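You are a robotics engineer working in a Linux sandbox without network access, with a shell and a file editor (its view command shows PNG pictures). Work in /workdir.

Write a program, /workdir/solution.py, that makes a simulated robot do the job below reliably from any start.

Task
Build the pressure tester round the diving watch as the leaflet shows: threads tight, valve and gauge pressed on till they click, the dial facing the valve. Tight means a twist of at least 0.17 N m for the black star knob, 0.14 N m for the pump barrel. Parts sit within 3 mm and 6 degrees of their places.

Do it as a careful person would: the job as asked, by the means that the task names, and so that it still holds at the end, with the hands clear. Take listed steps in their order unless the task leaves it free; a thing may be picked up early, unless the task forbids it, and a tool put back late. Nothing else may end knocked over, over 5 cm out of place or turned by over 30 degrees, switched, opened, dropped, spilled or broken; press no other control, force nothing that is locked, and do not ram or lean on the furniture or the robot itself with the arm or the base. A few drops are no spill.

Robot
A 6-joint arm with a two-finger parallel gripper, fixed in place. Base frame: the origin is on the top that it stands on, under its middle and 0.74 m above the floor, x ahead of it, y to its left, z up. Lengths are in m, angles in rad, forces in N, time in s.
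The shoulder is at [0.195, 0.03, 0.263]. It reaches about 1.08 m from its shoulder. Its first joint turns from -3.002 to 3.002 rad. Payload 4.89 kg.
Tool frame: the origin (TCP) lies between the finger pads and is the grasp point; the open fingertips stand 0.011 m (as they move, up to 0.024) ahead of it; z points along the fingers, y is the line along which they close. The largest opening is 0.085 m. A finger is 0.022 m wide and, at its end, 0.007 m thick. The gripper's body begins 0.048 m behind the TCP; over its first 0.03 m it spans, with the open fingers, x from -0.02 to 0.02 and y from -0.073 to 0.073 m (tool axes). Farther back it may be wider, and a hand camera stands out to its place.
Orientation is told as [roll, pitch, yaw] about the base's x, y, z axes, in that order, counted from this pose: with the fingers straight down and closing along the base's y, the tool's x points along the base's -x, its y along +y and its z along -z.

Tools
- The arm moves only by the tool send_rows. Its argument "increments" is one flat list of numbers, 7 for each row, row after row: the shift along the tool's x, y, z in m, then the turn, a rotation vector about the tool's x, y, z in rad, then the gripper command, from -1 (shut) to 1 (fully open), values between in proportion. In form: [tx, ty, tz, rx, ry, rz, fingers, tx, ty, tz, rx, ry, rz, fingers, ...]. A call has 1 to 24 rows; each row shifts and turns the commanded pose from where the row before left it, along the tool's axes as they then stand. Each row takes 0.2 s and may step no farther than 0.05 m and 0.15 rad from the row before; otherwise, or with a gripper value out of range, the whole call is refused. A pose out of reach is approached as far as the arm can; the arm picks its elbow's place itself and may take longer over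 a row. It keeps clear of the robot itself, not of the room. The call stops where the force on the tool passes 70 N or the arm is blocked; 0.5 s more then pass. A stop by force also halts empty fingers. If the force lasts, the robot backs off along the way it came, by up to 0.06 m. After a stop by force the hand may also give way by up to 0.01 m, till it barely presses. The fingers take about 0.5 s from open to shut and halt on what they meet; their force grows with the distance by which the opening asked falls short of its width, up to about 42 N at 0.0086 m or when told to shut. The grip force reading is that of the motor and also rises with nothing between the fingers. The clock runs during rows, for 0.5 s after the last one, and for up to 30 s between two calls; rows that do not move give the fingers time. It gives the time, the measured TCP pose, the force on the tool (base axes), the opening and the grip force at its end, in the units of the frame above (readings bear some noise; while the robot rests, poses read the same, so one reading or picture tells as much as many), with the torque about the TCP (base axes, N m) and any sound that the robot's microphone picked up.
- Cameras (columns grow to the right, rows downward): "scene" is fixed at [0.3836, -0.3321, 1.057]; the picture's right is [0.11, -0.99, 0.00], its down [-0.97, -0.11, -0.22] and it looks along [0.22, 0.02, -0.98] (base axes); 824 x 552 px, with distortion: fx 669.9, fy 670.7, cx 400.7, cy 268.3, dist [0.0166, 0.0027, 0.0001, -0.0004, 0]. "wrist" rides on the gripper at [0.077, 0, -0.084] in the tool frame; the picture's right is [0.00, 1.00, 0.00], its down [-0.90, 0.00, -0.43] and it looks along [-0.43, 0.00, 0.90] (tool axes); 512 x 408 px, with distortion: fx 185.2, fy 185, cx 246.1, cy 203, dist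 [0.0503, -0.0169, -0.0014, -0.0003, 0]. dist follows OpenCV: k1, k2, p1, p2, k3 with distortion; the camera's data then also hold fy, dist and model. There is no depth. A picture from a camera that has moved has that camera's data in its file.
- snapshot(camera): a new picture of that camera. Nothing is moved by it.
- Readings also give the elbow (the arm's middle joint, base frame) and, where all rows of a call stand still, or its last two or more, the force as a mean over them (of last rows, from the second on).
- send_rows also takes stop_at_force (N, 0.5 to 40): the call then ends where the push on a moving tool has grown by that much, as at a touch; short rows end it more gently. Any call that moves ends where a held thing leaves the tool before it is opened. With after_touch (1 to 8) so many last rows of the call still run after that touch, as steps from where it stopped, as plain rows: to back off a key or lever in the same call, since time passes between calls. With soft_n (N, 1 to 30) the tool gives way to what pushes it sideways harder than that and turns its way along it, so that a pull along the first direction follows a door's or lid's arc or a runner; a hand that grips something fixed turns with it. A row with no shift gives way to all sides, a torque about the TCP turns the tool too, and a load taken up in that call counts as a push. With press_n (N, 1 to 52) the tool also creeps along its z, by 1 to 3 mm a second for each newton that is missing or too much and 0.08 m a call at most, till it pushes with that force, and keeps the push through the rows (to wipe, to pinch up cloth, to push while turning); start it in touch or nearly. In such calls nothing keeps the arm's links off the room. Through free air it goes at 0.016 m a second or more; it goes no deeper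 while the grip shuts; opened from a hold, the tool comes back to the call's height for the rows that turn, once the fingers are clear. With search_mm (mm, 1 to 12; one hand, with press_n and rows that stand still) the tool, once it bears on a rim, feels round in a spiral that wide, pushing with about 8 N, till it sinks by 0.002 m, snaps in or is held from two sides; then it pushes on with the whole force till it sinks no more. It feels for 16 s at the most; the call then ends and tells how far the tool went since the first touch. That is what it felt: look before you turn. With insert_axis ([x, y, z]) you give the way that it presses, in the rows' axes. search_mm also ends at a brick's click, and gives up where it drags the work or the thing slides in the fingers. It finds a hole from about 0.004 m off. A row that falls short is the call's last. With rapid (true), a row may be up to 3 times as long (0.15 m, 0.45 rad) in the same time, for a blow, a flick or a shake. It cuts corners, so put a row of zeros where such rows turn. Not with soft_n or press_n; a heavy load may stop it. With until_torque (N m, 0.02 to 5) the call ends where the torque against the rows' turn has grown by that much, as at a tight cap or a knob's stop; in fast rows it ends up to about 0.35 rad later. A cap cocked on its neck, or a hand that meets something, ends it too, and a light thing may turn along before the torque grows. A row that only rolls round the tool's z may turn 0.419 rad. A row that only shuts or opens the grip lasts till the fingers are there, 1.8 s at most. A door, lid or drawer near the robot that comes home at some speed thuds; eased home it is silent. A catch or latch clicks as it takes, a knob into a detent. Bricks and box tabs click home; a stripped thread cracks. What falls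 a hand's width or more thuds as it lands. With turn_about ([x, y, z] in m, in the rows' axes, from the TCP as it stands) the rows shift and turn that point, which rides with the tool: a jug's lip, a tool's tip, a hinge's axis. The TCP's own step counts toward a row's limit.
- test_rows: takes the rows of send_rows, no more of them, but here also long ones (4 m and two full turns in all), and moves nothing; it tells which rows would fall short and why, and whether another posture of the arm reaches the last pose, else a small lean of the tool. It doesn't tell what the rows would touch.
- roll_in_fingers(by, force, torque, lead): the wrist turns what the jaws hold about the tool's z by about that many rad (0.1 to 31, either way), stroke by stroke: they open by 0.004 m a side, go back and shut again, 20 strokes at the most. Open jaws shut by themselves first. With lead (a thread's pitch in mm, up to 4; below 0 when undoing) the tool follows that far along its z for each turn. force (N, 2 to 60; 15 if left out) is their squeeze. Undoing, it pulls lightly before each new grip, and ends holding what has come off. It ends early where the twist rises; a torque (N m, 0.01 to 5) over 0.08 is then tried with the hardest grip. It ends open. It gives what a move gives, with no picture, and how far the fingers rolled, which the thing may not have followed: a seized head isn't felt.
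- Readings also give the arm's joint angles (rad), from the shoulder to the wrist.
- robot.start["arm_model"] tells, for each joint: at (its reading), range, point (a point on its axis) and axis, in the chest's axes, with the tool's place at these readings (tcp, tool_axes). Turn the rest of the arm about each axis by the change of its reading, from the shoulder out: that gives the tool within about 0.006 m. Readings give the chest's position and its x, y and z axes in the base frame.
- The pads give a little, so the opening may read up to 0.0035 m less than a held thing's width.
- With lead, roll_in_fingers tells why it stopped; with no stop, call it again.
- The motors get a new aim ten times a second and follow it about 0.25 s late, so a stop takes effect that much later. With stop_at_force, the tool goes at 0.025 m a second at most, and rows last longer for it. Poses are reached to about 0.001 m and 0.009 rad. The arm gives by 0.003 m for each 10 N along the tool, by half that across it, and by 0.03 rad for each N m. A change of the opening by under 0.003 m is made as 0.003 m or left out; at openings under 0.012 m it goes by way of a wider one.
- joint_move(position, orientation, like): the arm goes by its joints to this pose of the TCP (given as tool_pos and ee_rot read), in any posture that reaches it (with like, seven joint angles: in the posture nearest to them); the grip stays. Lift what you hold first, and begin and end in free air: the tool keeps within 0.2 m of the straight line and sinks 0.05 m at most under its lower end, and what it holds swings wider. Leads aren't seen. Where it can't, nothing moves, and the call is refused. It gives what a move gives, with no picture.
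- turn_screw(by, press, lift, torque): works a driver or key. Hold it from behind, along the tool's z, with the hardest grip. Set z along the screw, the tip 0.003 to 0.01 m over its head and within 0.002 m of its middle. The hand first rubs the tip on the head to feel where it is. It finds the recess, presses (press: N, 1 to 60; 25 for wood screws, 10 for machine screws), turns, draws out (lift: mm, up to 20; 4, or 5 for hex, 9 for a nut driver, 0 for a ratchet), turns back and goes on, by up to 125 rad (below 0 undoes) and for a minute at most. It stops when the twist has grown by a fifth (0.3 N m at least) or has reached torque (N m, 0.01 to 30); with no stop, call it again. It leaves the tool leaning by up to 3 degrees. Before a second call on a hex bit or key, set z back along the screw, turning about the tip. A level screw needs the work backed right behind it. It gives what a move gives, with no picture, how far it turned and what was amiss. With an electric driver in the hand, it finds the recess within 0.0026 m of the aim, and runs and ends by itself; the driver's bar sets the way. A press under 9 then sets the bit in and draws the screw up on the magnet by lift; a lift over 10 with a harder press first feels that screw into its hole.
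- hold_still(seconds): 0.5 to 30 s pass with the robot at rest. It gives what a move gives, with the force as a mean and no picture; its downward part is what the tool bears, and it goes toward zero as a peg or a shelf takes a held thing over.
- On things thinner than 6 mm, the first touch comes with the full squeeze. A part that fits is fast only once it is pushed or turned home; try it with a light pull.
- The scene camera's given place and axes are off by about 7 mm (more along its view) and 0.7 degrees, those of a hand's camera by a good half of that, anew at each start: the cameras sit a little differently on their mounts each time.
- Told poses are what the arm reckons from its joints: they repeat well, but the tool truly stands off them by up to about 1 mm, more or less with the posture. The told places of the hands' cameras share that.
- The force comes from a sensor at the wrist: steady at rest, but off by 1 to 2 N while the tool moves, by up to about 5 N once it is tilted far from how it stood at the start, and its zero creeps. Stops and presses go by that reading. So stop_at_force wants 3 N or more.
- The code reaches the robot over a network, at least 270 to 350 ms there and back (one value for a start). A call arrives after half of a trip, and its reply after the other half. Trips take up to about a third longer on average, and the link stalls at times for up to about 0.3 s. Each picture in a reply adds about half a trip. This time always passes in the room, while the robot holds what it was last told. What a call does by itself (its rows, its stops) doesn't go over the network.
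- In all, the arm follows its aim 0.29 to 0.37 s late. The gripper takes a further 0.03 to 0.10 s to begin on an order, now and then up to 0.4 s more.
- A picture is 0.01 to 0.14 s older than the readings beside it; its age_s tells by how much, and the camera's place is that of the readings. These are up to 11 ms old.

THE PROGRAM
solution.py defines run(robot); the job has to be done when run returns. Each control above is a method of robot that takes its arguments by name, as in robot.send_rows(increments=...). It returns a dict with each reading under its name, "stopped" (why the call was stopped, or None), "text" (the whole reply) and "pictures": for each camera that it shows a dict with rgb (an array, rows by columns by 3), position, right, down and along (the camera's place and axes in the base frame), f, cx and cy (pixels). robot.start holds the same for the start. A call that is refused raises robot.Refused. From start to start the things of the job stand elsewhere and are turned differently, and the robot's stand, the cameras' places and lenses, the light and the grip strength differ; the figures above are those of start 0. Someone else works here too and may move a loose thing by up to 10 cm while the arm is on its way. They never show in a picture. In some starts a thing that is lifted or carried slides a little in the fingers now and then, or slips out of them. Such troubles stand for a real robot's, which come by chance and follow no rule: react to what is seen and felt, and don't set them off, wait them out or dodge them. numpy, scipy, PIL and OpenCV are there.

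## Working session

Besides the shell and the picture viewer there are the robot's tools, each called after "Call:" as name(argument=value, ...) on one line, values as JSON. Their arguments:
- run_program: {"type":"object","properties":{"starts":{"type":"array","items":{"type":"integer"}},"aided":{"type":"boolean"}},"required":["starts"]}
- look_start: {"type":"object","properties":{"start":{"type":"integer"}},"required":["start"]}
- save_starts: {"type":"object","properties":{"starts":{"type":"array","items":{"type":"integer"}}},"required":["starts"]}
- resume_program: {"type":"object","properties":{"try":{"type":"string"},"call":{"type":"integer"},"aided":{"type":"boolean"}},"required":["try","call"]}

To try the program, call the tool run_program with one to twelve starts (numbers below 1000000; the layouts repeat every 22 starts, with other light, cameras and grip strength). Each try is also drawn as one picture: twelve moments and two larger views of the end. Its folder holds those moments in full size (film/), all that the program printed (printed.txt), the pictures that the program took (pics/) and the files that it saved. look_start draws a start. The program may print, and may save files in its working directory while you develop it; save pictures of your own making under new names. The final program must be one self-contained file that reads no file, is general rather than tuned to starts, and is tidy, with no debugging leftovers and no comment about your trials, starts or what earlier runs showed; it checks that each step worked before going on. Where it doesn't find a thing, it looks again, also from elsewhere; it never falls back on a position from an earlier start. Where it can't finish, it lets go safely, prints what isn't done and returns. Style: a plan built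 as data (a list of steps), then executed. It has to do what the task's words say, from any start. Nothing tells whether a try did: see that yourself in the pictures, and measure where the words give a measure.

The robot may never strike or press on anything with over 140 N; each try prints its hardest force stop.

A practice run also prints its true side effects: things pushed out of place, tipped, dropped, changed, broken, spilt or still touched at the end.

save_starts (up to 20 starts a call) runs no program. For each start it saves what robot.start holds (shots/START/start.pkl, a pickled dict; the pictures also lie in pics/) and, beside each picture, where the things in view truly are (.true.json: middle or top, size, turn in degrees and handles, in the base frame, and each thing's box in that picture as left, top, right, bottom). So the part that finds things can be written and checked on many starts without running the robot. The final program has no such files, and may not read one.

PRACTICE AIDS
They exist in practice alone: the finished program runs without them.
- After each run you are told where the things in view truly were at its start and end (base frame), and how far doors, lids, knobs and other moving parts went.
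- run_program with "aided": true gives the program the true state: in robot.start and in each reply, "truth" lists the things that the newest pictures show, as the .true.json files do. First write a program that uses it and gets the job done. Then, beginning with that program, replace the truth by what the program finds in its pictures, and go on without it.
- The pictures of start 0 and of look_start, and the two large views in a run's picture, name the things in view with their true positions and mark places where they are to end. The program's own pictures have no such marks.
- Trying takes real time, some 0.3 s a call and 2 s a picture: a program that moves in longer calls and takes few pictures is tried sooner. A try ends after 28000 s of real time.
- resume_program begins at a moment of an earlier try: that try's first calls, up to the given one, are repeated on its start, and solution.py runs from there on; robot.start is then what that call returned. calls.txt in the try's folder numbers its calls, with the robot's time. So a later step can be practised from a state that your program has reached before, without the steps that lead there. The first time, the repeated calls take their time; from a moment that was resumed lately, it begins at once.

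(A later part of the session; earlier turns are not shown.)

```bash
cd /workdir && cat src/50_grips.py src/55_bench.py src/60_handling.py
```

```text
# ---------------------------------------------------------------- grips

APPROACH = 0.05
LEANS = np.arange(-172.5, 181, 7.5) * DEG
LEAST_GAP = 0.7 * MM


@dataclass(eq=False)
class Hold:
    """A place where the pads may pinch a part: the ends of the line between them and the width there, in mm."""
    start: tuple
    end: tuple
    width: float
    azimuths: tuple = tuple(range(0, 360, 15))
    most_lean: float = 180
    squeeze: float = 9
    cost: float = 0


@dataclass(eq=False)
class Grip:
    """The tool's pose in a part's frame, and the turns about the part's axis that give the same grip."""
    hold: Hold
    pose: np.ndarray
    turns: np.ndarray
    lean: float
    cost: float

    @property
    def width(self):
        return self.hold.width * MM


HOLDS = {
    ring: [Hold((0, 26.3, 1.6), (0, 26.3, 3.4), 7.4, most_lean=46)],
    stand: [Hold((0, 0, 33), (0, 0, 38.3), 36.2), Hold((0, 0, 13), (0, 0, 32), 12, cost=0.5)],
    watch: [Hold((0, 0, 3.5), (0, 0, 8), 40, (90, 270)), Hold((0, -1.6, 4), (0, -1.6, 9), 36.8, (0, 180), cost=1)],
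    cylinder: [Hold((0, 0, 62), (0, 0, 80), 59.2, squeeze=5), Hold((0, 0, 25), (0, 0, 55), 59.2, squeeze=5, cost=0.5)],
    lip_seal: [Hold((0, 23.2, 6.5), (0, 23.2, 12), 13.3, most_lean=46)],
    lid: [Hold((0, 0, 9), (0, 0, 25), 24)],
    knob: [Hold((0, 0, 5), (0, 0, 15.4), 24.5, tuple(range(0, 360, 30)))],
    valve: [Hold((0, 0, 14), (0, 0, 24.6), 13.6)],
    gauge: [Hold((0, 0, 39), (0, 0, 49), 49.8, (0, 180))],
    barrel: [Hold((0, 0, 77.7), (0, 0, 92), 25.4), Hold((0, 0, 30), (0, 0, 62), 21.8, cost=0.1)],
    plunger: [Hold((0, 0, 72.5), (0, 0, 89.3), 27.8)],
}


@lru_cache(None)
def grips_of(kind):
    """All grips in which the pads cover enough of a hold."""
    found = []
    for hold in HOLDS[kind]:
        ends, tip = np.array([hold.start, hold.end]) * MM, fingertip(hold.width * MM)
        line, length = np.linspace(*ends, 12) - ends.mean(0), norm(ends[1] - ends[0])
        turns, wanted = turn(Z, np.array(hold.azimuths) * DEG), min(length, 0.014)
        for lean, side, depth in itertools.product(LEANS[np.abs(LEANS) <= hold.most_lean * DEG], (0, -3, 3, -6, 6),
                                                   (-2, 0, 1.4, 2.5, 4.5, 7, 10, 14)):
            pose = turn(Y, lean) @ DOWN @ shift((side * MM, 0, depth * MM - tip))
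            x, _, z = apply(inverse(pose), line).T
            inset = np.minimum(11 * MM - np.abs(x), tip - z)
            covered = np.mean(inset > 0) * length
            if covered > 0.6 * wanted and inset.max() > 2 * MM:
                cost = hold.cost + max(0, 1 - covered / wanted) + 0.03 * abs(side) + 0.6 * max(0, 1 - inset.max() / 0.008)
                pose = shift(ends.mean(0)) @ pose
                if kind.folds == 1:
                    found += [Grip(hold, turned @ pose, np.eye(4)[None], lean, cost) for turned in turns]
                else:
                    found.append(Grip(hold, pose, turns, lean, cost))
    return found


def openings(grip):
    """Openings with which the fingers may come and go, the roomiest first."""
    return [min(grip.width + gap, WIDEST) for gap in (0.016, 0.007)]


def tilt_cost(poses):
    tilt = angle_between(poses[..., :3, 2], -Z)
    return np.where(tilt < 64 * DEG, 0.5 * tilt ** 2, np.inf)


def stance_cost(poses, world):
    """How awkward tool poses are for the arm, together with the ways to them; infinite where it cannot take them."""
    cost = tilt_cost(poses)
    for way in (poses, shift(Z * 0.08) @ poses, poses @ shift(-Z * APPROACH)):
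        joints = joints_for(way)
        room = arm_room(joints, world)
        cramped = np.maximum(0, 0.45 - np.minimum(joints - JOINT_LOW, JOINT_HIGH - joints)).sum(1)
        cost = np.where(room > 0.008, cost + 10 * (0.03 - room) + cramped, np.inf)
    return cost


def gap_cost(grip, pose, way_in, world):
    """How tight it is for the hand to come to a pose along a direction and shut, and the best opening for that."""
    lowest = apply(pose, hand_points(grip.width, True))[:, 2].min()
    is_floor = (world.bounds()[1][:, 2] < lowest + 0.001) & world.boxes
    under = room_for(hand_points(grip.width, True), pose, world[is_floor], 0.003)[0]
    beside = room_for(hand_points(grip.width, True), pose, world[~is_floor], 0.006)[0]
    if min(under, beside) < LEAST_GAP:
        return np.inf, None
    way = shift(-np.outer((0, 0.005, 0.012, 0.025, 0.04, 0.06), way_in)) @ pose
    gaps = [min(room_for(hand_points(opening, True), way, world[~is_floor], beside).min(), (opening - grip.width) / 1.5)
            for opening in openings(grip)]
    if max(gaps) < LEAST_GAP:
        return np.inf, None
    return 2 * MM / max(gaps) - 1 / 3 + 0.5 * MM / under - 1 / 6, openings(grip)[int(np.argmax(gaps))]


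@dataclass
class Move:
    """How to take a part and where to put it down: the tool's pose on the part, and the openings at both ends."""
    grip: Grip
    on_part: np.ndarray
    opening: float
    goal: np.ndarray
    release: float


def plan_move(kind, pose, goals, world, grips):
    """The best way to take a part from its pose to one of the goals, or None."""
    options = [(grip, turned @ grip.pose) for grip in grips for turned in grip.turns]
    at_end = {grip: tilt_cost(goals @ grip.pose).min() for grip in grips}
    poses = pose @ np.array([on_part for _, on_part in options])
    bounds = np.array([grip.cost + at_end[grip] for grip, _ in options])
    usable = np.flatnonzero(np.isfinite(bounds + tilt_cost(poses)))
    tips = np.array([(0.011, options[i][0].width / 2 + 0.004, fingertip(options[i][0].width)) for i in usable]).reshape(-1, 1, 3)
    corners = apply(poses[usable], tips * [(1, 1, 1), (1, -1, 1), (-1, 1, 1), (-1, -1, 1)])
    usable = usable[world.distance(corners, 0.003).min(1) > LEAST_GAP]
    bounds[usable] += stance_cost(poses[usable], world)

    @lru_cache(None)
    def best_end(grip):
        best, tools = (np.inf, None, None), goals @ grip.pose
        if room_for(hand_points(grip.width + 0.006, True), grip.pose, kind.solid, 0.01)[0] > 0.3 * MM:
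            costs = stance_cost(tools, world)
            for i in np.argsort(costs)[:30]:
                if costs[i] + 0.03 < best[0]:
                    tight, opening = gap_cost(grip, tools[i], -Z, world)
                    best = min(best, (costs[i] + tight, tools[i], opening), key=lambda end: end[0])
        return best

    best, move = np.inf, None
    for tried, i in enumerate(usable[np.argsort(bounds[usable])]):
        grip, on_part = options[i]
        if bounds[i] + 0.002 * tried * (move is not None) >= best or tried > 3000:
            break
        cost, opening = gap_cost(grip, poses[i], poses[i, :3, 2], world)
        cost += bounds[i] - at_end[grip]
        if cost + at_end[grip] < best and cost + best_end(grip)[0] < best:
            end_cost, tool, release = best_end(grip)
            best, move = cost + end_cost, Move(grip, on_part, opening, tool @ inverse(on_part), release)
    return move
# ---------------------------------------------------------------- the bench and what lies on it

TABLE = block(MAT, (-2000, 2000), (-2000, 2000), (-50, 0))
LEAFLET_AND_PROP = union([LEAFLET, block(WHITE, (-211, 211), (0, 303), (-60, 0)).at(turn(X, 60 * DEG)),
                          block(WHITE, (-211, 211), (90, 200), (0, 150))])
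SURROUNDINGS = union([block(WHITE, (-2000, 2000), (205, 300), (0, 1500)),
                      block(WHITE, (470, 2000), (-10, 205), (0, 270)), block(WHITE, (-2000, -540), (-10, 205), (0, 270)),
                      block(WHITE, (600, 2000), (-570, 0), (0, 120))])
GOOD = 0.45
ON_THE_TABLE = spread_of((5, 5, 0.3), (0.05, 0.05, 2))
AS_RECKONED = spread_of(1, 0.3)
AS_SEATED = spread_of(0.2, 0.15)


@dataclass(eq=False)
class Thing:
    """A thing on the bench. Once it is built in, seat is its pose on the tester's base."""
    kind: Kind
    pose: np.ndarray = None
    seat: np.ndarray = None

    @property
    def solid(self):
        return self.kind.solid.at(self.pose)

    @property
    def centre(self):
        return centre(self.kind, self.pose)


class Bench:
    """Where everything is, and the looking that finds it out."""

    def __init__(self, robot, arm):
        self.robot, self.arm = robot, arm
        self.camera = Camera()
        self.things = []
        self.fixtures = Solid()
        self.base = self.leaflet = None

    def solids(self, *without):
        return union(thing.solid for thing in self.things if thing.pose is not None and thing not in without)

    def world(self, *without):
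        return TABLE + self.fixtures + self.solids(*without)

    def built(self):
        return [thing for thing in self.things if thing.seat is not None]

    def place_base(self, pose):
        self.base.pose = pose
        for thing in self.built():
            thing.pose = pose @ thing.seat

    def free_spots(self, thing):
        """Poses on the bare mat, well apart from each other and from all things, within easy reach."""
        grid = np.stack(np.meshgrid(np.arange(-0.4, 0.4, 0.02), np.arange(-0.48, -0.08, 0.02), [0.004]), -1).reshape(-1, 3)
        points = apply(self.leaflet, grid)
        room = (ROBOT_PLATE + self.fixtures + self.solids(thing)).distance(points, 0.12)
        costs = 0.1 / np.maximum(room, 1e-3) + 20 * (norm(points - SHOULDER * X) - 0.55) ** 2 + norm(points - thing.centre)
        spots = []
        for _ in range(3):
            spots.append(shift(points[np.argmin(costs)] * (1, 1, 0)))
            costs[norm(points - spots[-1][:3, 3]) < 0.08] = np.inf
        return spots

    def snapshot(self):
        picture = self.robot.snapshot(camera="wrist")["pictures"]["wrist"]
        view = View(picture, self.camera, opening=self.arm.opening)
        view.tool = view.told @ inverse(CAMERA_MOUNT)
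        self.arm.agree_with(view.tool)
        return view

    def look_at(self, point, count, radius=0.02, subject=None):
        """Close views of the space round a point, from different sides."""
        self.arm.open_wide(self.world())
        world, others, views = self.world(), self.solids(subject), []
        options = list(itertools.product(round_about(12), np.array([0, 20, -20, 40]) * DEG, (0.05, 0.08, 0.12, 0.17, 0.23)))
        yaw, lean, away = np.array(options).T
        poses = shift(point) @ turn(Z, yaw) @ turn(Y, lean) @ DOWN @ shift(np.outer(away + radius, (0.2, 0, -1)) - 0.025 * X)
        joints = joints_for(poses)
        usable = arm_room(joints, world) > 0.012
        usable[usable] = room_for(hand_points(WIDEST), poses[usable], world, 0.03) > 0.018
        poses, joints, eyes = poses[usable], joints[usable], (poses[usable] @ CAMERA_MOUNT)[:, :3, 3]
        probes = point + 0.7 * radius * np.vstack([Z, X, -X, Y, -Y])
        depth = others[others.colours != GLASS].cast(eyes[:, None], probes - eyes[:, None])[0]
        costs = 8 * away[usable] + 0.5 * np.abs(lean[usable]) + 2 * np.mean(depth < 1 - radius / norm(eyes - point)[:, None], 1)
        while len(views) < count and np.isfinite(costs).any():
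            best = np.argmin(costs + 0.15 * norm((joints - self.arm.joints) * (3, 3, 3, 1, 1, 0.7)))
            costs[best] = np.inf
            try:
                travel(self.arm, poses[best], world)
            except Trouble:
                continue
            views.append(self.snapshot())
            costs += 3 * np.maximum(0, 1 - angle_between(eyes - point, eyes[best] - point) / (50 * DEG))
        return views

    def sight(self, host, view):
        """Renews the tester's place from a picture, and returns the pose in which that shows one of its parts."""
        tester = union([BASE] + [thing.kind.solid.at(thing.seat) for thing in self.built()])
        pose = fit([view], tester, self.base.pose, (4, 3, 2, 2), AS_RECKONED, self.solids(self.base, *self.built()))
        self.place_base(shift(pose[:3, 3] * (1, 1, 0)) @ turn(Z, heading(pose)))
        if host is self.base:
            return pose
        others = self.solids(host).at(pose @ inverse(self.base.pose))
        return fit([view], host.kind.solid, pose @ host.seat, (2, 2), AS_SEATED, others)

    def search(self, views, thing, point, reach):
        """The best score and pose for a thing within reach of a point."""
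        kind, others = thing.kind, self.solids(thing)
        half = reach + kind.solid.centred.extent + 0.015
        top = 2 * kind.solid.centred.extent + 0.025
        volume = Volume(views, shift(point * (1, 1, 0)), (-half, -half, 0.001), (half, half, top), 0.75 * kind.grain)

        def allowed(poses):
            centres = centre(kind, poses)
            return (norm((centres - point)[:, :2]) < reach) & (others.distance(centres, 0.01) > 0)

        poses = [pose for _, pose in guesses(volume, kind, 6, allowed)] + [thing.pose] * (thing.pose is not None)
        results = [refine(best_views(views, centre(kind, pose), 4), kind, pose, others) for pose in poses]
        return max(results, key=lambda result: result[0], default=(-1, None))

    def locate(self, thing):
        """Takes a close look at a loose part."""
        point = thing.centre
        views = self.look_at(point, 3, thing.kind.solid.centred.extent / 2, thing)
        quality, pose = self.search(views, thing, point, 0.02)
        if quality < GOOD:
            raise Trouble(f"the {thing.kind.name} is not where it was")
        thing.pose = pose
        return views
# ---------------------------------------------------------------- taking, carrying and putting down

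AS_GRIPPED = spread_of(0.1, 0.15)
SLID = spread_of((3, 0.5, 3), (1, 6, 1))
TOUCH = 5


def resting(kind, up):
    """The pose in which a part rests on the origin with a direction up. The ring may be let go a little higher."""
    pose = swing(up, Z) @ shift(-kind.solid.middle)
    return shift(Z * ((kind is ring) * 0.004 - kind.solid.at(pose).bounds()[0][:, 2].min())) @ pose


class Hand:
    """Handles the parts, and knows how the held one sits in the fingers."""

    def __init__(self, arm, bench):
        self.arm, self.bench = arm, bench
        self.thing = self.move = self.gripped = self.in_hand = None

    @property
    def carried(self):
        return apply(self.in_hand, self.thing.kind.solid.skin(8 * MM))

    def tool_for(self, pose):
        return pose @ inverse(self.in_hand)

    def fetch(self, thing, goals, most_lean):
        """Takes a part so that it can go to one of the goals. If need be, it is first put down another way up."""
        bench, kind = self.bench, thing.kind
        for _ in range(4):
            views, world = bench.locate(thing), bench.world(thing)
            grips = [grip for grip in grips_of(kind) if abs(grip.lean) <= most_lean and grip.hold is HOLDS[kind][0]]
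            move = plan_move(kind, thing.pose, goals, world, grips)
            if move:
                return self.take(thing, move, views)
            rests = (spot @ turn(Z, round_about(24)) @ resting(kind, up) for up in (Z, Y) for spot in bench.free_spots(thing))
            move = next(filter(None, (plan_move(kind, thing.pose, rest, world, grips_of(kind)) for rest in rests)), None)
            if not move:
                break
            self.take(thing, move, views)
            self.put_down(move.goal)
        raise Trouble(f"no grip on the {kind.name} was found")

    def put_down(self, goal):
        arm = self.arm
        travel(arm, shift(Z * 0.03) @ self.tool_for(goal), self.bench.world(), self.carried)
        self.look()
        tool = self.tool_for(goal)
        arm.line(shift(Z * 0.003) @ tool)
        arm.settle(shift(Z * 0.003) @ tool)
        arm.tare()
        arm.line(shift(-Z * 0.004) @ tool, MM, stop_at_force=3)
        self.let_go(-arm.pose[:3, 2])

    def take(self, thing, move, views):
        arm, bench, kind = self.arm, self.bench, thing.kind
        arm.grip(move.opening)
        travel(arm, thing.pose @ move.on_part @ shift(-Z * APPROACH), bench.world())
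        view = bench.snapshot()
        if score([view], kind.solid, thing.pose, bench.solids(thing)) < 0.6 * GOOD:
            raise Trouble(f"the {kind.name} has been moved")
        thing.pose = refine(views + [view], kind, thing.pose, bench.solids(thing), (2, 2))[1]
        grasp = thing.pose @ move.on_part
        if norm(grasp[:3, 3] - spot(arm.pose, Z * APPROACH)) > 0.004:
            grasp = arm.pose @ shift(Z * APPROACH)
        arm.line(grasp @ shift(-Z * 0.025))
        arm.settle(grasp @ shift(-Z * 0.025))
        if arm.line(grasp, stop_at_force=TOUCH):
            arm.line(grasp @ shift(-Z * APPROACH))
            raise Trouble(f"the fingers met something on the way to the {kind.name}")
        arm.grip(move.grip.width - move.grip.hold.squeeze * MM)
        self.thing, self.move = thing, move
        self.gripped = self.in_hand = inverse(move.on_part)
        thing.pose = None
        arm.line(shift(Z * 0.012) @ arm.pose, 0.004)
        arm.line(shift(Z * 0.04) @ arm.pose)
        arm.tare()
        self.look()

    def look(self):
        """A picture, from which the held part's place in the fingers is renewed."""
        view, solid = self.bench.snapshot(), self.thing.kind.solid
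        held = solid.at(self.gripped)
        poses = [fit([view], held, view.tool, (2, 2), AS_GRIPPED), fit([view], held, view.tool, (6, 4, 3, 2, 2), SLID)]
        scores = [score([view], held, pose) for pose in poses]
        has_slid = scores[1] > scores[0] + 0.04
        self.in_hand = inverse(view.tool) @ poses[int(has_slid)] @ self.gripped
        if has_slid:
            self.gripped = self.in_hand
        self.quality = scores
        view.held = solid.at(self.in_hand)
        return view

    def bring(self, host, seat, entry):
        """Carries the part to just above its seat on a host, and returns the tool's pose for that seat."""
        arm, bench = self.arm, self.bench
        heights = np.arange(entry + 0.01, 0.25, 0.01)
        above = shift(np.outer(heights, Z)) @ self.tool_for(host.pose @ seat)
        points = np.concatenate([hand_points(arm.opening), self.carried])
        tight = room_for(points, above, bench.world(), 0.02) < 0.015
        travel(arm, above[np.flatnonzero(tight).max(initial=-1) + 1], bench.world(), self.carried)
        for height in (entry + 0.004, entry + 0.002):
            goal = bench.sight(host, self.look()) @ seat
            tool = self.tool_for(goal)
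            arm.line(shift(Z * (arm.pose[2, 3] - tool[2, 3])) @ tool)
            arm.line(shift(Z * height) @ tool)
        arm.settle(shift(Z * height) @ tool)
        arm.tare()
        return tool

    def let_go(self, way_out=Z):
        arm, thing = self.arm, self.thing
        thing.pose = arm.pose @ self.in_hand
        arm.grip(self.move.release)
        self.thing = None
        arm.line(shift(way_out * 0.01) @ arm.pose, 0.004)
        self.back_off(way_out)

    def back_off(self, way_out=Z):
        poses = shift(np.outer(np.arange(0.02, 0.16, 0.01), way_out)) @ self.arm.pose
        room = room_for(hand_points(self.arm.opening), poses, self.bench.world(), 0.02)
        self.arm.line(poses[np.argmax(room)], 0.015)

    def poise(self, point, opening, poses=turn(Z, round_about(24)) @ DOWN):
        """Brings the empty hand straight above where its fingertips are to meet a point; returns that pose."""
        world = self.bench.world()
        poses = shift(point + Z * fingertip(opening)) @ poses
        gaps = room_for(hand_points(opening, True), shift(Z * 0.008) @ poses, world, 0.006)
        pose = poses[np.argmin(stance_cost(poses, world) + 2 * MM / np.maximum(gaps, 1e-5))]
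        self.arm.grip(opening)
        ways = shift(np.outer(np.arange(0.02, 0.16, 0.01), Z)) @ pose
        travel(self.arm, ways[np.argmax(room_for(hand_points(opening), ways, world, 0.02))], world)
        self.arm.line(shift(Z * 0.012) @ pose)
        self.arm.settle(shift(Z * 0.012) @ pose)
        self.arm.tare()
        return pose
```

```bash
cd /workdir && cat exp/devhook.py exp/e1.py exp/e3.py exp/dev.py exp/t9.py exp/collect.py; cat lg build.py
```

```text
import os, pickle, time, sys
np.set_printoptions(precision=2, suppress=True, linewidth=220)
LOG = open('log.txt', 'w')
def log(*a): print(*a, file=LOG, flush=True)
def mm(v): return np.round(np.array(v) / MM, 1)
def st(p):
    s = to_step(p); return f'{mm(s[:3])} {np.round(s[3:] / DEG, 1)}'

class Spy:
    """logs every call"""
    def __init__(self, robot, first=0):
        self._r, self.start, self.Refused, self.n, self.truth, self.shots = robot, robot.start, robot.Refused, first, {}, []
        self.see(robot.start); self.last = {a: b for a, b in robot.start.items() if a not in ('pictures', 'text')}
    def see(self, r):
        T = r.get('truth') or []
        for name in {t['name'] for t in T}:
            x = [t for t in T if t['name'] == name]
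            old = [o for o in self.truth.get(name, []) if name == 'black star knob' and len(x) < 3 and all(norm(np.subtract(o['centre'], t['centre'])) > 0.01 for t in x)]
            self.truth[name] = (x + old)[:3]
    def __getattr__(self, name):
        f = getattr(self._r, name)
        def call(**k):
            r = f(**k); self.n += 1; self.see(r)
            o = {a: b for a, b in k.items() if a != 'increments'}
            rows = len(k.get('increments', [])) // 7
            if name == 'snapshot':
                self.shots.append(dict(n=self.n, pic=r['pictures'][k['camera']], reply={a: b for a, b in r.items() if a != 'pictures'}, last=self.last))
                log(self.n, 'snap', len(self.shots) - 1)
            elif name != 'test_rows':
                self.last = {a: b for a, b in r.items() if a not in ('pictures', 'text')}
                known = ('text','pictures','clock','tool_pos','ee_rot','wrist_force','torque','opening','gripper_force','joint angles','elbow','chest position','chest axes','truth','stopped','mean force',"joints allow a turn about the tool's z of")
                log(self.n, name[:4], rows, o or '', f"t{r['clock']:.0f}", mm(r['tool_pos']), 'F', np.array(r['wrist_force']), 'T', r['torque'], 'o', mm(r['opening']), r['gripper_force'], (r['stopped'] or '')[:45], {a: b for a, b in r.items() if a not in known and not a.startswith('stopped')} or '')
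            return r
        return call

KINDS = {k.name: k for k in (ring, stand, watch, cylinder, lip_seal, lid, knob, valve, gauge, barrel, plunger, base, leaflet, seal_board, pump_board, knob_board, gear_board)}
def save_state(robot, bench, tag, hand=None):
    d = dict(n=robot.n, things=[(t.kind.name, t.pose, t.seat) for t in bench.things], error=bench.camera.error, mat=bench.camera.mat, offset=bench.arm.offset, leaflet=bench.leaflet,
             fixtures=(bench.fixtures.poses, bench.fixtures.sizes, bench.fixtures.boxes, bench.fixtures.colours), asked=bench.arm.asked, rest=bench.arm.rest_force)
    pickle.dump(d, open(f'state_{tag}.pkl', 'wb')); log('STATE', tag, robot.n)
def load_state(d, robot, arm):
    bench = Bench.__new__(Bench); bench.robot, bench.arm, bench.camera = robot, arm, Camera()
    bench.camera.error, bench.camera.mat, bench.fixtures = d['error'], d['mat'], Solid(*d['fixtures'])
    bench.leaflet = d['leaflet']; bench.things = [Thing(KINDS[n], p, s) for n, p, s in d['things']]; bench.base = next(t for t in bench.things if t.kind is base)
    arm.asked, arm.rest_force, robot.n, arm.offset = d['asked'], d['rest'], d['n'], d.get('offset', np.zeros(3)); arm.note(arm.reply)
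    return bench

def aided_survey(robot, bench):
    arm = bench.arm; T = robot.truth
    flat = lambda t: shift(np.array(t['centre']) * [1, 1, 0]) @ turn(Z, t['yaw'] * DEG)
    L = flat(T['pressure tester leaflet'][0]) @ shift((0, -0.0965, 0))
    bench.fixtures = (LEAFLET_AND_PROP + SURROUNDINGS).at(L) + block(WHITE, (-600, 600), (-520, 0), (0, 105)).at(L)
    bench.leaflet = L
    bench.base = Thing(base, flat(T['tester base'][0]) @ shift([-0.0303, 0.0024, 0])); bench.things = [bench.base]
    views = bench.look_at(spot(bench.base.pose, Z * 0.06), 5, 0.05, bench.base)
    p = fit(views, BASE, bench.base.pose, (10, 8, 6, 4, 3), ON_THE_TABLE, camera=bench.camera)
    bench.base.pose = fit(views, BASE, p, (3, 2, 2), ON_THE_TABLE, camera=bench.camera)
    log('mount', st(bench.camera.error), 'score', score(views, BASE, bench.base.pose))
    for x in (-0.22, 0.22): views += bench.look_at(spot(L, (x, -0.2, 0.05)), 1, 0.08)
    bench.fixtures = (LEAFLET_AND_PROP + SURROUNDINGS).at(L) + GEARS.at(L @ shift((0.464, -0.18, 0)))
    for k in (seal_board, pump_board, knob_board):
        if k.name in T:
            q, p = refine(views, k, flat(T[k.name][0]), reaches=(8, 5, 3, 2)); bench.things.append(Thing(k, p)); log(k.name, round(q, 2))
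    for k in HOLDS:
        for t in T[k.name]:
            up = Z if t['tilt'] < 45 else unit(np.array([0.001, 1, 0]))
            bench.things.append(Thing(k, shift(t['centre']) @ turn(Z, t['yaw'] * DEG) @ swing(up, Z) @ shift(-k.solid.middle)))

def true_seat(robot, bench, thing):
    c = thing.centre; t = min(robot.truth[thing.kind.name], key=lambda t: norm(c - t['centre'])); b = robot.truth['tester base'][0]
    return f"true: centre on base {mm(spot(inverse(bench.base.pose), t['centre']))} z {mm(t['foot_top_z'])} tilt {t['tilt']} yaw {t['yaw'] - b['yaw']} | base {b['centre']} {b['yaw']}"


def traced(cls, name, after):
    f = getattr(cls, name)
    def g(self, *a, **k):
        log('>', name); r = f(self, *a, **k); after(self, r, *a); return r
    setattr(cls, name, g)
def _near(robot, thing): 
    t = min(robot.truth.get(thing.kind.name, [dict(centre=[9,9,9], tilt=-1)]), key=lambda t: norm(thing.centre - t['centre'])); return f"err {mm(thing.centre - t['centre'])} tilt {angle_between(thing.pose[:3, 2], Z) / DEG:.1f} true {t['tilt']}"
traced(Bench, 'locate', lambda s, r, t: log('located', t.kind.name, mm(t.centre), _near(s.robot, t)))
traced(Hand, 'look', lambda s, r: log('in hand', st(s.in_hand @ s.move.on_part), np.round(s.quality, 2)))
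traced(Bench, 'sight', lambda s, r, h, v: log('host seen', st(inverse(h.pose) @ r), mm(s.base.pose[:2, 3]), round(heading(s.base.pose) / DEG, 1)))
_plan = plan_move
def plan_move(kind, pose, goals, world, grips):
    t = time.process_time(); m = _plan(kind, pose, goals, world, grips)
    log('plan', round(time.process_time() - t, 1), m and f"lean {m.grip.lean / DEG:.0f} hold {HOLDS[kind].index(m.grip.hold)} at {mm(m.grip.pose[:3, 3])} cost {m.grip.cost:.2f} open {mm(m.opening)} {mm(m.release)} tilts {[round(angle_between((p @ m.on_part)[:3, 2], -Z) / DEG) for p in (pose, m.goal)]}")
    return m
SEATS = {ring: (0, 0, 22), stand: (0, 0, 22), watch: (0, 0, 60.3), cylinder: (0, 0, 27), lip_seal: (0, 0, 101.2), lid: (0, 0, 113.2)}
ENTRY = {ring: 14, stand: 9, watch: 0, cylinder: 5, lip_seal: 6, lid: 20}
def run(robot):
    robot = Spy(robot); arm = Arm(robot); bench = Bench(robot, arm); hand = Hand(arm, bench)
    try:
        aided_survey(robot, bench); save_state(robot, bench, 'survey')
        for kind in SEATS:
            thing = next(t for t in bench.things if t.kind is kind); log('=====', kind.name)
            seats = shift(np.array(SEATS[kind]) * MM) @ turn(Z, round_about(1 if kind.folds == 1 else 24))
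            hand.fetch(thing, bench.base.pose @ shift(Z * (0.010 if kind is ring else 0)) @ seats, 0.3)
            seat = inverse(bench.base.pose) @ hand.move.goal; seat[2, 3] = seats[0, 2, 3]
            tool = hand.bring(seat, ENTRY[kind] * MM)
            hit = arm.line(shift(-Z * 0.002) @ tool, 0.001, stop_at_force=TOUCH); log('left', mm(arm.pose[:3, 3] - tool[:3, 3]), arm.load)
            if kind is not ring and arm.pose[2, 3] - tool[2, 3] > 0.002:
                arm.wait(3, press_n=12, search_mm=3); log('left', mm(arm.pose[:3, 3] - tool[:3, 3]), arm.load)
            hand.look(); hand.let_go()
            if kind is ring:
                bench.snapshot(); log(true_seat(robot, bench, thing))
                thing.pose = bench.base.pose @ seat
                pose = hand.poise(spot(thing.pose, Z * 0.005), 0.0535)
                arm.line(shift(-Z * 0.002) @ pose, 0.001, stop_at_force=10); log('left', mm(arm.pose[:3, 3] - pose[:3, 3]), arm.load)
                hand.back_off()
            views = bench.look_at(thing.centre, 2, 0.03, thing)
            q, thing.pose = refine(views, kind, thing.pose, bench.solids(thing)); thing.seat = inverse(bench.base.pose) @ thing.pose
            log('seat', round(q, 2), st(inverse(seat) @ thing.seat), true_seat(robot, bench, thing)); save_state(robot, bench, kind.name.split()[-1])
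    except Exception:
        import traceback; log(traceback.format_exc())
    finally:
        pickle.dump(robot.shots, open('shots.pkl', 'wb'))
PITCH = 1 * MM
def sweep(arm, world, opening):
    angles = np.arange(-62, 63) * 0.1
    poses = arm.pose @ turn(Z, angles)
    free = (np.abs(arm.joints[5] + angles) < 2.95) & (arm_room(joints_for(poses), world) > 0.008)
    free[free] = room_for(hand_points(opening, True), poses[free], world, 0.01) > 0.003
    free[62] = True
    return angles[np.flatnonzero(~free[:62]).max(initial=-1) + 1], angles[61 + np.append(np.flatnonzero(~free[62:]), 63)[0]]
def roll(arm, angle, pace=0.4, **options):
    count = int(abs(angle) / pace) + 1
    return arm.send(np.tile([0, 0, 0, 0, 0, angle / count], (count, 1)), **options)
def height_of(bench, thing, host, seat, guess):
    view = bench.snapshot()
    pose = bench.sight(host, view) @ seat
    best = max((refine_z(view, thing, pose, g, bench) for g in (guess, guess + 0.001)), key=lambda r: r[0])
    return pose, best[1], best[0]
def refine_z(view, thing, pose, guess, bench):
    results = []
    for a in np.arange(4) * 15 * DEG if thing.kind is knob else (0,):
        p = fit([view], thing.kind.solid, pose @ shift(Z * guess) @ turn(Z, a), (3, 2, 2), spread_of((0.03, 0.03, 2), (0.02, 0.02, 8)), bench.solids(thing))
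        results.append((score([view], thing.kind.solid, p, bench.solids(thing)), (inverse(pose) @ p)[2, 3]))
    return max(results)
def square(arm, pose):
    local = inverse(pose) @ arm.pose
    return pose @ turn(Z, heading(local))
def screw(robot, hand, thing, host, seat, height, until):
    arm, bench, move = hand.arm, hand.bench, hand.move
    width = move.grip.width
    for stroke in range(24):
        low, high = sweep(arm, bench.world(thing), width + 0.008)
        angle = min(high, (height - until) / PITCH * 2 * np.pi)
        arm.send(np.array([[0, 0, 0.0007, 0, 0, 0]]))
        hit = roll(arm, angle, until_torque=0.1)
        arm.grip(width + 0.008)
        pose, height, q = height_of(bench, thing, host, seat, height - angle / 2 / np.pi * PITCH)
        log('stroke', round(low, 1), round(high, 1), round(angle, 1), hit, 'height', mm(height), round(q, 2), true_seat(robot, bench, Thing(thing.kind, pose)))
        if hit or height < until + 0.0003: break
        low, high = sweep(arm, bench.world(thing), width + 0.008)
        roll(arm, low)
        goal = square(arm, pose @ shift(Z * height) @ move.on_part); arm.line(goal); arm.settle(goal)
        arm.grip(width - 0.003)
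    return pose @ shift(Z * height)
def tighten(robot, hand, thing, on_part, width, torque):
    arm, bench = hand.arm, hand.bench
    for stroke in range(6):
        low, high = sweep(arm, bench.world(thing), width + 0.008)
        roll(arm, low)
        goal = square(arm, thing.pose @ on_part); arm.line(goal); arm.settle(goal)
        zero = arm.twist
        arm.grip(width - 0.009)
        hit = roll(arm, min(high - low - 0.4, 3.5), 0.1, until_torque=0.08); log('twist', round(arm.twist - zero, 3), arm.joints[5])
        if hit:
            for i in range(20):
                if arm.twist - zero > torque: break
                roll(arm, 0.03); log('twist', round(arm.twist - zero, 3), arm.joints[5])
        done = arm.twist - zero > torque
        arm.grip(width + 0.008)
        if done: break
    bench.snapshot(); log(true_seat(robot, bench, thing))
def insert(hand, thing, host, seats, short, entry, lean):
    arm, bench = hand.arm, hand.bench
    hand.fetch(thing, host.pose @ shift(Z * short) @ seats, lean)
    seat = inverse(host.pose) @ hand.move.goal @ shift(-Z * short)
    tool = hand.bring(host, seat, entry)
    arm.line(shift(-Z * 0.002) @ tool, 0.001, stop_at_force=TOUCH); log('left', mm(arm.pose[:3, 3] - tool[:3, 3]), arm.load)
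    return seat, tool
def run(robot):
    robot = Spy(robot); arm = Arm(robot); bench = load_state(pickle.load(open('/workdir/runs/014_start12/state_lid.pkl', 'rb')), robot, arm); hand = Hand(arm, bench)
    get = lambda kind: next(t for t in bench.things if t.kind is kind)
    spins = turn(Z, round_about(24))
    try:
        knobs = [t for t in bench.things if t.kind is knob]
        for number, thing in enumerate(knobs):
            log('=====', 'knob', number)
            seat, tool = insert(hand, thing, bench.base, turn(Z, ROD_ANGLES[number]) @ shift(np.array((ROD_CIRCLE, 0, 122.2)) * MM) @ spins, 0.004, 0.012, 0.01)
            pose = screw(robot, hand, thing, bench.base, seat, arm.pose[2, 3] - tool[2, 3], 0.0003)
            hand.let_go(); thing.pose = pose; thing.seat = inverse(bench.base.pose) @ pose
        save_state(robot, bench, 'knobs')
        on_part = hand.move.on_part
        for thing in knobs[::-1] + knobs[::-1][:2]:
            log('===== tighten')
            pose = hand.poise(spot(thing.pose @ on_part, Z * fingertip(0.033)), 0.033)
            arm.line(pose); tighten(robot, hand, thing, on_part, 0.0249, 0.23); hand.back_off()
        top = get(lid); views = bench.look_at(top.centre, 3, 0.04, top)
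        bench.sight(bench.base, views[-1])
        for thing in [top] + knobs:
            q, thing.pose = refine(views, thing.kind, thing.pose, bench.solids(thing)); thing.seat = inverse(bench.base.pose) @ thing.pose; log(thing.kind.name, q, st(thing.seat), true_seat(robot, bench, thing))
        save_state(robot, bench, 'tight')
        for kind, seats in ((valve, shift((0, VALVE_Y * MM, 0.012)) @ spins), (gauge, shift((0, 0, 0.025))[None])):
            thing = get(kind); log('=====', kind.name)
            seat, tool = insert(hand, thing, top, seats, 0.001, 0.01, 0.01)
            for force in (10, 18, 26, 34, 42, 50):
                arm.wait(8, press_n=force); log('left', mm(arm.pose[:3, 3] - tool[:3, 3]), arm.load)
                if 'click' in arm.reply['text']: break
            hand.look(); hand.let_go()
            views = bench.look_at(thing.centre, 2, 0.03, thing); bench.sight(bench.base, views[-1])
            q, thing.pose = refine(views, kind, thing.pose, bench.solids(thing)); thing.seat = inverse(bench.base.pose) @ thing.pose; log(q, st(inverse(top.pose @ seat) @ thing.pose), true_seat(robot, bench, thing))
            save_state(robot, bench, kind.name.split()[-1])
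        thing = get(barrel); log('===== barrel')
        seat, tool = insert(hand, thing, bench.base, shift(np.array((STUD_X, 0, 25.4)) * MM) @ spins, 0.004, 0.009, 0.01)
        pose = screw(robot, hand, thing, bench.base, seat, arm.pose[2, 3] - tool[2, 3], 0.0005)
        thing.pose = pose; thing.seat = inverse(bench.base.pose) @ pose
        tighten(robot, hand, thing, hand.move.on_part, 0.0254, 0.2); hand.thing = None; hand.back_off()
        save_state(robot, bench, 'barrel')
        host, thing = thing, get(plunger); log('===== plunger')
        seat, tool = insert(hand, thing, host, shift(Z * 0.024) @ spins, 0.001, 0.068, 0.6)
        arm.wait(8, press_n=15); log('left', mm(arm.pose[:3, 3] - tool[:3, 3]), arm.load)
        hand.look(); hand.let_go(); bench.look_at(thing.centre, 2, 0.05, thing); log(true_seat(robot, bench, thing))
        save_state(robot, bench, 'plunger')
    except Exception:
        import traceback; log(traceback.format_exc())
    finally:
        pickle.dump(robot.shots, open('shots.pkl', 'wb'))
import sys; sys.path.insert(0,'/workdir')
from lib import *
import pickle,time,glob
from mont import mont
np.set_printoptions(precision=2,suppress=True,linewidth=200)
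def load(path):
    d=pickle.load(open(path,'rb')); cam=Camera(); sc=Camera()
    for l in d['log']:
        l['view']=View(l['pic'],cam,l['pose'],l['opening']) if l['cam']=='wrist' else View(l['pic'],sc)
    d['cam']=cam; d['scene']=sc; d['T']={t['name']:t for t in d['start']['truth']}
    return d
def base_truth(d):
    t=d['T']['tester base']; return shift(np.array(t['centre'])*[1,1,0])@turn(Z,t['yaw']*DEG)@shift([-0.0303,0.0024,0])
def bgr(view): return np.clip(view.image[...,::-1]*(165/WHITE_LEVEL),0,255).astype(np.uint8)
def overlay(view,items,centre=None,half=None,size=400,reach=2):
    if centre is None:
        s,p=items[0]; lo,hi=s.at(p).bounds(); centre=(lo.min(0)+hi.max(0))/2; half=half or norm(hi.max(0)-lo.min(0))*0.6
    c,dep=view.project(centre); k=size/(2*half*view.focal/dep)
    M=np.array([[k,0,size/2-k*c[0]],[0,k,size/2-k*c[1]]])
    im=cv2.warpAffine(bgr(view),M,(size,size),flags=cv2.INTER_CUBIC)
    for s,p in items:
        m=match_edges(view,s,p,reach)
        if m is None: continue
        px=view.project(apply(p,m.points))[0]*k+M[:,2]
        for q,w,o in zip(px,m.weights,m.offsets):
            cv2.circle(im,(int(round(q[0]*8)),int(round(q[1]*8))),8,(0,255,0) if w>0.1 and abs(o)<0.7 else (255,0,255),-1,cv2.LINE_AA,3)
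    return im

def calibrated(s,run='009'):
    import os
    d=load(f'runs/{run}_start{s}/data.pkl'); f=f'runs/{run}_start{s}/cal.pkl'
    if os.path.exists(f): d['cam'].error,d['scene'].error,d['base']=pickle.load(open(f,'rb'))
    else:
        V=[l['view'] for l in d['log'] if l['cam']=='wrist']; K=spread_of((5,5,0.3),(0.05,0.05,2))
        B=fit(V[:6],BASE,base_truth(d),(10,8,6,4,3),known=K,camera=d['cam']); d['base']=fit(V,BASE,B,(3,2,2),known=K,camera=d['cam'])
        pickle.dump((d['cam'].error,d['scene'].error,d['base']),open(f,'wb'))
    d['V']=[l['view'] for l in d['log'] if l['cam']=='wrist']
    return d
SOL={'black seal ring':RING,'watch stand':STAND,'diving watch':WATCH,'clear cylinder':CYLINDER,'orange lip seal':LIP_SEAL,'chamber lid':LID,'pump plunger':PLUNGER,'black star knob':KNOB,'pressure gauge':GAUGE,'red bleed valve':VALVE,'pump barrel':BARREL}
def middle(s):
    p=s.skin(0.002); return (p.min(0)+p.max(0))/2

KINDS = {k.name: k for k in (ring, stand, watch, cylinder, lip_seal, lid, knob, valve, gauge, barrel, plunger, base, leaflet, seal_board, pump_board, knob_board, gear_board)}
def mm(v): return np.round(np.array(v) / MM, 1)
def st(p):
    s = to_step(p); return f'{mm(s[:3])} {np.round(s[3:] / DEG, 1)}'
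def state(run,tag):
    d=pickle.load(open(glob.glob(f'runs/{run}*')[0]+f'/state_{tag}.pkl','rb'))
    bench = Bench.__new__(Bench); bench.camera = Camera()
    bench.camera.error, bench.camera.mat, bench.fixtures = d['error'], d['mat'], Solid(*d['fixtures'])
    bench.leaflet=d.get('leaflet'); bench.things = [Thing(KINDS[n], p, s) for n, p, s in d['things']]; bench.base = next(t for t in bench.things if t.kind is base)
    return bench
def shots(run,bench):
    S=pickle.load(open(glob.glob(f'runs/{run}*')[0]+'/shots.pkl','rb')); V=[]
    for s in S:
        v=View(s['pic'],bench.camera,opening=s['last']['opening']); v.tool=v.told@inverse(CAMERA_MOUNT); v.n=s['n']; v.truth=s['reply'].get('truth'); V.append(v)
    return V
def get(bench,kind): return next(t for t in bench.things if t.kind is kind)
from dev import *
KINDS={k.name:k for k in (ring,stand,watch,cylinder,lip_seal,lid,knob,valve,gauge,barrel,plunger)}
R=pickle.load(open('exp/fixed.pkl','rb'))
for s in map(int,sys.argv[1:]):
    d=calibrated(s); t=time.time(); V=d['V']; r=R[s]; N=r['leaflet']@shift([0,-0.2475,0])
    mask=LEAFLET.at(r['leaflet'])+GEARS.at(r['gear board'])+BASE[:5].at(d['base'])
    fixed=mask+BASE.at(d['base'])
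    vol=Volume(V,N,(-0.48,-0.27,0.002),(0.42,0.36,0.11),0.004,mask); print(s,'vol',round(time.time()-t,1))
    TT={}
    for l in d['log']:
        for n in KINDS:
            x=[t for t in l['truth'] if t['name']==n]
            if len(x)>=len(TT.get(n,[])): TT[n]=x
    for n,k in KINDS.items():
        t=time.time(); G=guesses(vol,k,12 if k is knob else 5,lambda P:fixed.distance(centre(k,P),0.01)>0.003); t1=time.time()-t; o=''
        C=np.array([x['centre'] for x in TT[n]])
        for q,p in G:
            vs=best_views(V,centre(k,p),4); sc,p2=refine(vs,k,p,fixed); e=norm(C-centre(k,p2))/MM
            o+=f' {q*100:.0f}/{sc*100:.0f}'+(f'[{e.min():.0f},{angle_between(p2[:3,2],Z)/DEG:.0f}]' if e.min()<25 else '')
        print(' ',n.split()[-1],[x['tilt'] for x in TT[n]],f'{t1:.1f}s',o)
import pickle
def run(robot):
    arm=Arm(robot); log=[]
    T={t['name']:t for t in robot.start['truth']}
    def snap(tag,cam='wrist'):
        r=robot.snapshot(camera=cam); log.append(dict(tag=tag,cam=cam,pic=r['pictures'][cam],pose=arm.pose,opening=arm.opening,truth=r['truth']))
    c=np.array(T['tester base']['centre'])*[1,1,0]
    a=np.arctan2(c[1],c[0])/DEG
    th=(-90 if a<-45 else -45 if a<0 else 0 if a<40 else 45)*DEG
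    B=shift(c)@turn(Z,th)
    world=block(WOOD,(-2000,2000),(-2000,2000),(-50,0))+union([block(WOOD,(-600,600),(-300,300),(0,110)),block(WOOD,(-100,100),(-100,100),(0,135)),bar(WHITE,(0,240,0),(0,380,270),X,500,20),block(WHITE,(-2000,2000),(450,500),(0,1500))]).at(B)
    def view(tag,p,yaw,tilt):
        cands=np.array([B@shift(np.array(p)+[du,dv,dz])@turn(Z,yaw+np.pi/2+dy)@turn(Y,tilt)@DOWN for du in (0,0.05,0.1,0.15) for dv in (0,0.05,0.1) for dz in (0,0.05) for dy in (0,0.25,-0.25)])
        cost=np.array([du+dv+dz+abs(dy)*0.1 for du in (0,0.05,0.1,0.15) for dv in (0,0.05,0.1) for dz in (0,0.05) for dy in (0,0.25,-0.25)])
        ok=(arm_room(joints_for(cands),world)>0.012)&(room_for(hand_points(0.085),cands,world,0.03)>0.015)
        for i in np.argsort(cost):
            if ok[i]:
                try: travel(arm,cands[i],world); snap(tag); return
                except Trouble as e: print(tag,e); return
    try:
        for yaw,tilt in ((0,0),(-90,0),(-180,0),(90,0),(45,-25),(-45,25)):
            view('base',(0,0,0.17),yaw*DEG,tilt*DEG)
        for v,us in ((-0.08,(-0.36,-0.18,0,0.18,0.36)),(0.14,(0.36,0.18,0,-0.18,-0.36))):
            for u in us: view('survey',(u,v,0.2),0,0)
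        snap('end','scene')
    finally: pickle.dump(dict(log=log,start=robot.start,B=B),open('data.pkl','wb'))
#!/bin/bash
# compact log: drops plain moves
grep -vE '^[0-9]+ snap|^> |^[0-9]+ send [0-9]+  t.* o [0-9.]+ [0-9.]+  $' runs/$1*/log.txt | cut -c1-${2:-230}
import glob,sys
src='\n\n'.join(open(f).read().rstrip('\n')+'\n' for f in sorted(glob.glob('/workdir/src/*.py')))
open('/workdir/lib.py','w').write(src)
open('/workdir/solution.py','w').write(src+''.join('\n\n'+open(f).read() for f in sys.argv[1:]))
```

```bash
cd /workdir && ls runs | tail -30; ./lg 016_start12 260 | tail -75
```

```text
005_start12
005_start20
005_start4
006_start12
007_start36
008_start1
008_start10
008_start12
008_start34
008_start5
008_start56
009_start0
009_start1
009_start10
009_start2
009_start3
009_start4
009_start5
009_start6
009_start7
009_start8
009_start9
010_start16
011_start16
012_start12
013_start12
014_start12
014_start16
015_start12
016_start12
1066 send 20 {'until_torque': 0.08} t1750 [ 225.2 -475.9  150.5] F [ 0.1 -0.8  0.6] T [0.2, 0.04, -0.08] o 24.1 30.9 stopped in row 20: the torque grew by the amo 
twist -0.08 1.215
twist 0.05 1.236
twist 0.08 1.264
twist 0.08 1.295
twist 0.07 1.323
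twist 0.11 1.354
twist 0.099 1.382
twist 0.059 1.41
twist 0.131 1.44
twist 0.11 1.477
twist 0.09 1.501
twist 0.089 1.531
twist 0.139 1.559
twist 0.109 1.588
twist 0.11 1.623
twist 0.129 1.648
twist 0.14 1.682
twist 0.139 1.71
twist 0.119 1.744
twist 0.13 1.766
twist 0.139 1.801
1094 send 20 {'until_torque': 0.08} t1784 [ 225.9 -475.9  150.1] F [0.3 2.  1.7] T [0.2, 0.01, -0.17] o 24.4 31.2 stopped in row 2: the torque grew by the amou 
twist -0.161 -0.48
twist 0.111 -0.461
twist 0.089 -0.424
twist 0.101 -0.4
twist 0.2 -0.368
twist 0.189 -0.339
twist 0.15 -0.305
twist 0.18 -0.276
twist 0.22 -0.246
twist 0.241 -0.218
true: centre on base [ 38.4 -23.8 129. ] z [121. 137.] tilt 0 yaw 61.0 | base [0.247, -0.466, 0.067] -90.0
===== tighten
1120 send 24 {'until_torque': 0.08} t1823 [ 225.2 -397.1  149.8] F [ 0.1 -0.9  0.2] T [0.16, -0.07, -0.26] o 24.9 31.5 stopped in row 2: the torque grew by the amou 
twist -0.261 -2.866
twist 0.268 -2.852
true: centre on base [-40.6 -23.5 129. ] z [121. 137.] tilt 0 yaw -41.0 | base [0.246, -0.465, 0.067] -90.0
host seen [ 0.   0.  -1.4] [ 0.1 -0.1  0. ] [ 248.  -436.1] -89.9
chamber lid 0.6318785833929041 [ -0.3  -0.1 111.9] [ 0.1  0.4 -0.7] true: centre on base [ -0.  11. 130.] z [113. 147.] tilt 0 yaw -1.0 | base [0.246, -0.465, 0.067] -90.0
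black star knob 0.7697315940681846 [ -0.5  46.2 120.9] [ -0.4  -0.4 -11.4] true: centre on base [ -0.  46. 129.] z [121. 137.] tilt 0 yaw -41.0 | base [0.246, -0.465, 0.067] -90.0
black star knob 0.7427776240458516 [-40.7 -22.6 120.8] [ 0.2 -0.1 47.9] true: centre on base [-40.1 -23.  129. ] z [121. 137.] tilt 0 yaw -41.0 | base [0.246, -0.465, 0.067] -90.0
black star knob 0.7471414492052559 [ 39.3 -23.2 121.1] [ -0.1  -0.8 -29.9] true: centre on base [ 38.9 -23.  129. ] z [121. 137.] tilt 0 yaw 61.0 | base [0.246, -0.465, 0.067] -90.0
STATE tight 1132
===== red bleed valve
located red bleed valve [ 182.3 -802.3   14.8] err [ 0.3  0.7 -0.2] tilt 86.5 true 87
plan 0.0 None
plan 0.2 lean 60 hold 0 at [22.1  0.  25.2] cost 0.62 open 29.6 29.6 tilts [26, 60]
1147 send 4 {'stop_at_force': 5} t1874 [ 173.4 -796.4   37.9] F [ 0.4 -0.4  0. ] T [0.03, 0.09, -0.01] o 30.0 0.0  
in hand [-0.5 -0.2  0.3] [ 0.6 -0.8  0.3] [0.55 0.66]
1153 send 24  t1882 [  99.1 -738.7   82.3] F [ 0.2 -0.7  0.3] T [0.06, 0.04, -0.01] o 4.5 0.0 stopped in row 9: the held thing left the too 
Traceback (most recent call last):
  File "solution.py", line 1708, in run
    seat, tool = insert(hand, thing, top, seats, 0.001, 0.01, 0.01)
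                 ~~~~~~^^^^^^^^^^^^^^^^^^^^^^^^^^^^^^^^^^^^^^^^^^^^
  File "solution.py", line 1679, in insert
    hand.fetch(thing, host.pose @ shift(Z * short) @ seats, lean)
    ~~~~~~~~~~^^^^^^^^^^^^^^^^^^^^^^^^^^^^^^^^^^^^^^^^^^^^^^^^^^^
  File "solution.py", line 1430, in fetch
    self.put_down(move.goal)
    ~~~~~~~~~~~~~^^^^^^^^^^^
  File "solution.py", line 1435, in put_down
    travel(arm, shift(Z * 0.03) @ self.tool_for(goal), self.bench.world(), self.carried)
    ~~~~~~^^^^^^^^^^^^^^^^^^^^^^^^^^^^^^^^^^^^^^^^^^^^^^^^^^^^^^^^^^^^^^^^^^^^^^^^^^^^^^
  File "solution.py", line 621, in travel
    arm.follow(poses, CARRY if len(carried) else FAST)
    ~~~~~~~~~~^^^^^^^^^^^^^^^^^^^^^^^^^^^^^^^^^^^^^^^^
  File "solution.py", line 565, in follow
    if self.send(to_step(inverse(stops[:-1]) @ stops[1:])):
       ~~~~~~~~~^^^^^^^^^^^^^^^^^^^^^^^^^^^^^^^^^^^^^^^^^^
  File "solution.py", line 507, in send
    raise Lost("the part slipped out of the fingers")
<run_path>.Lost: the part slipped out of the fingers
```

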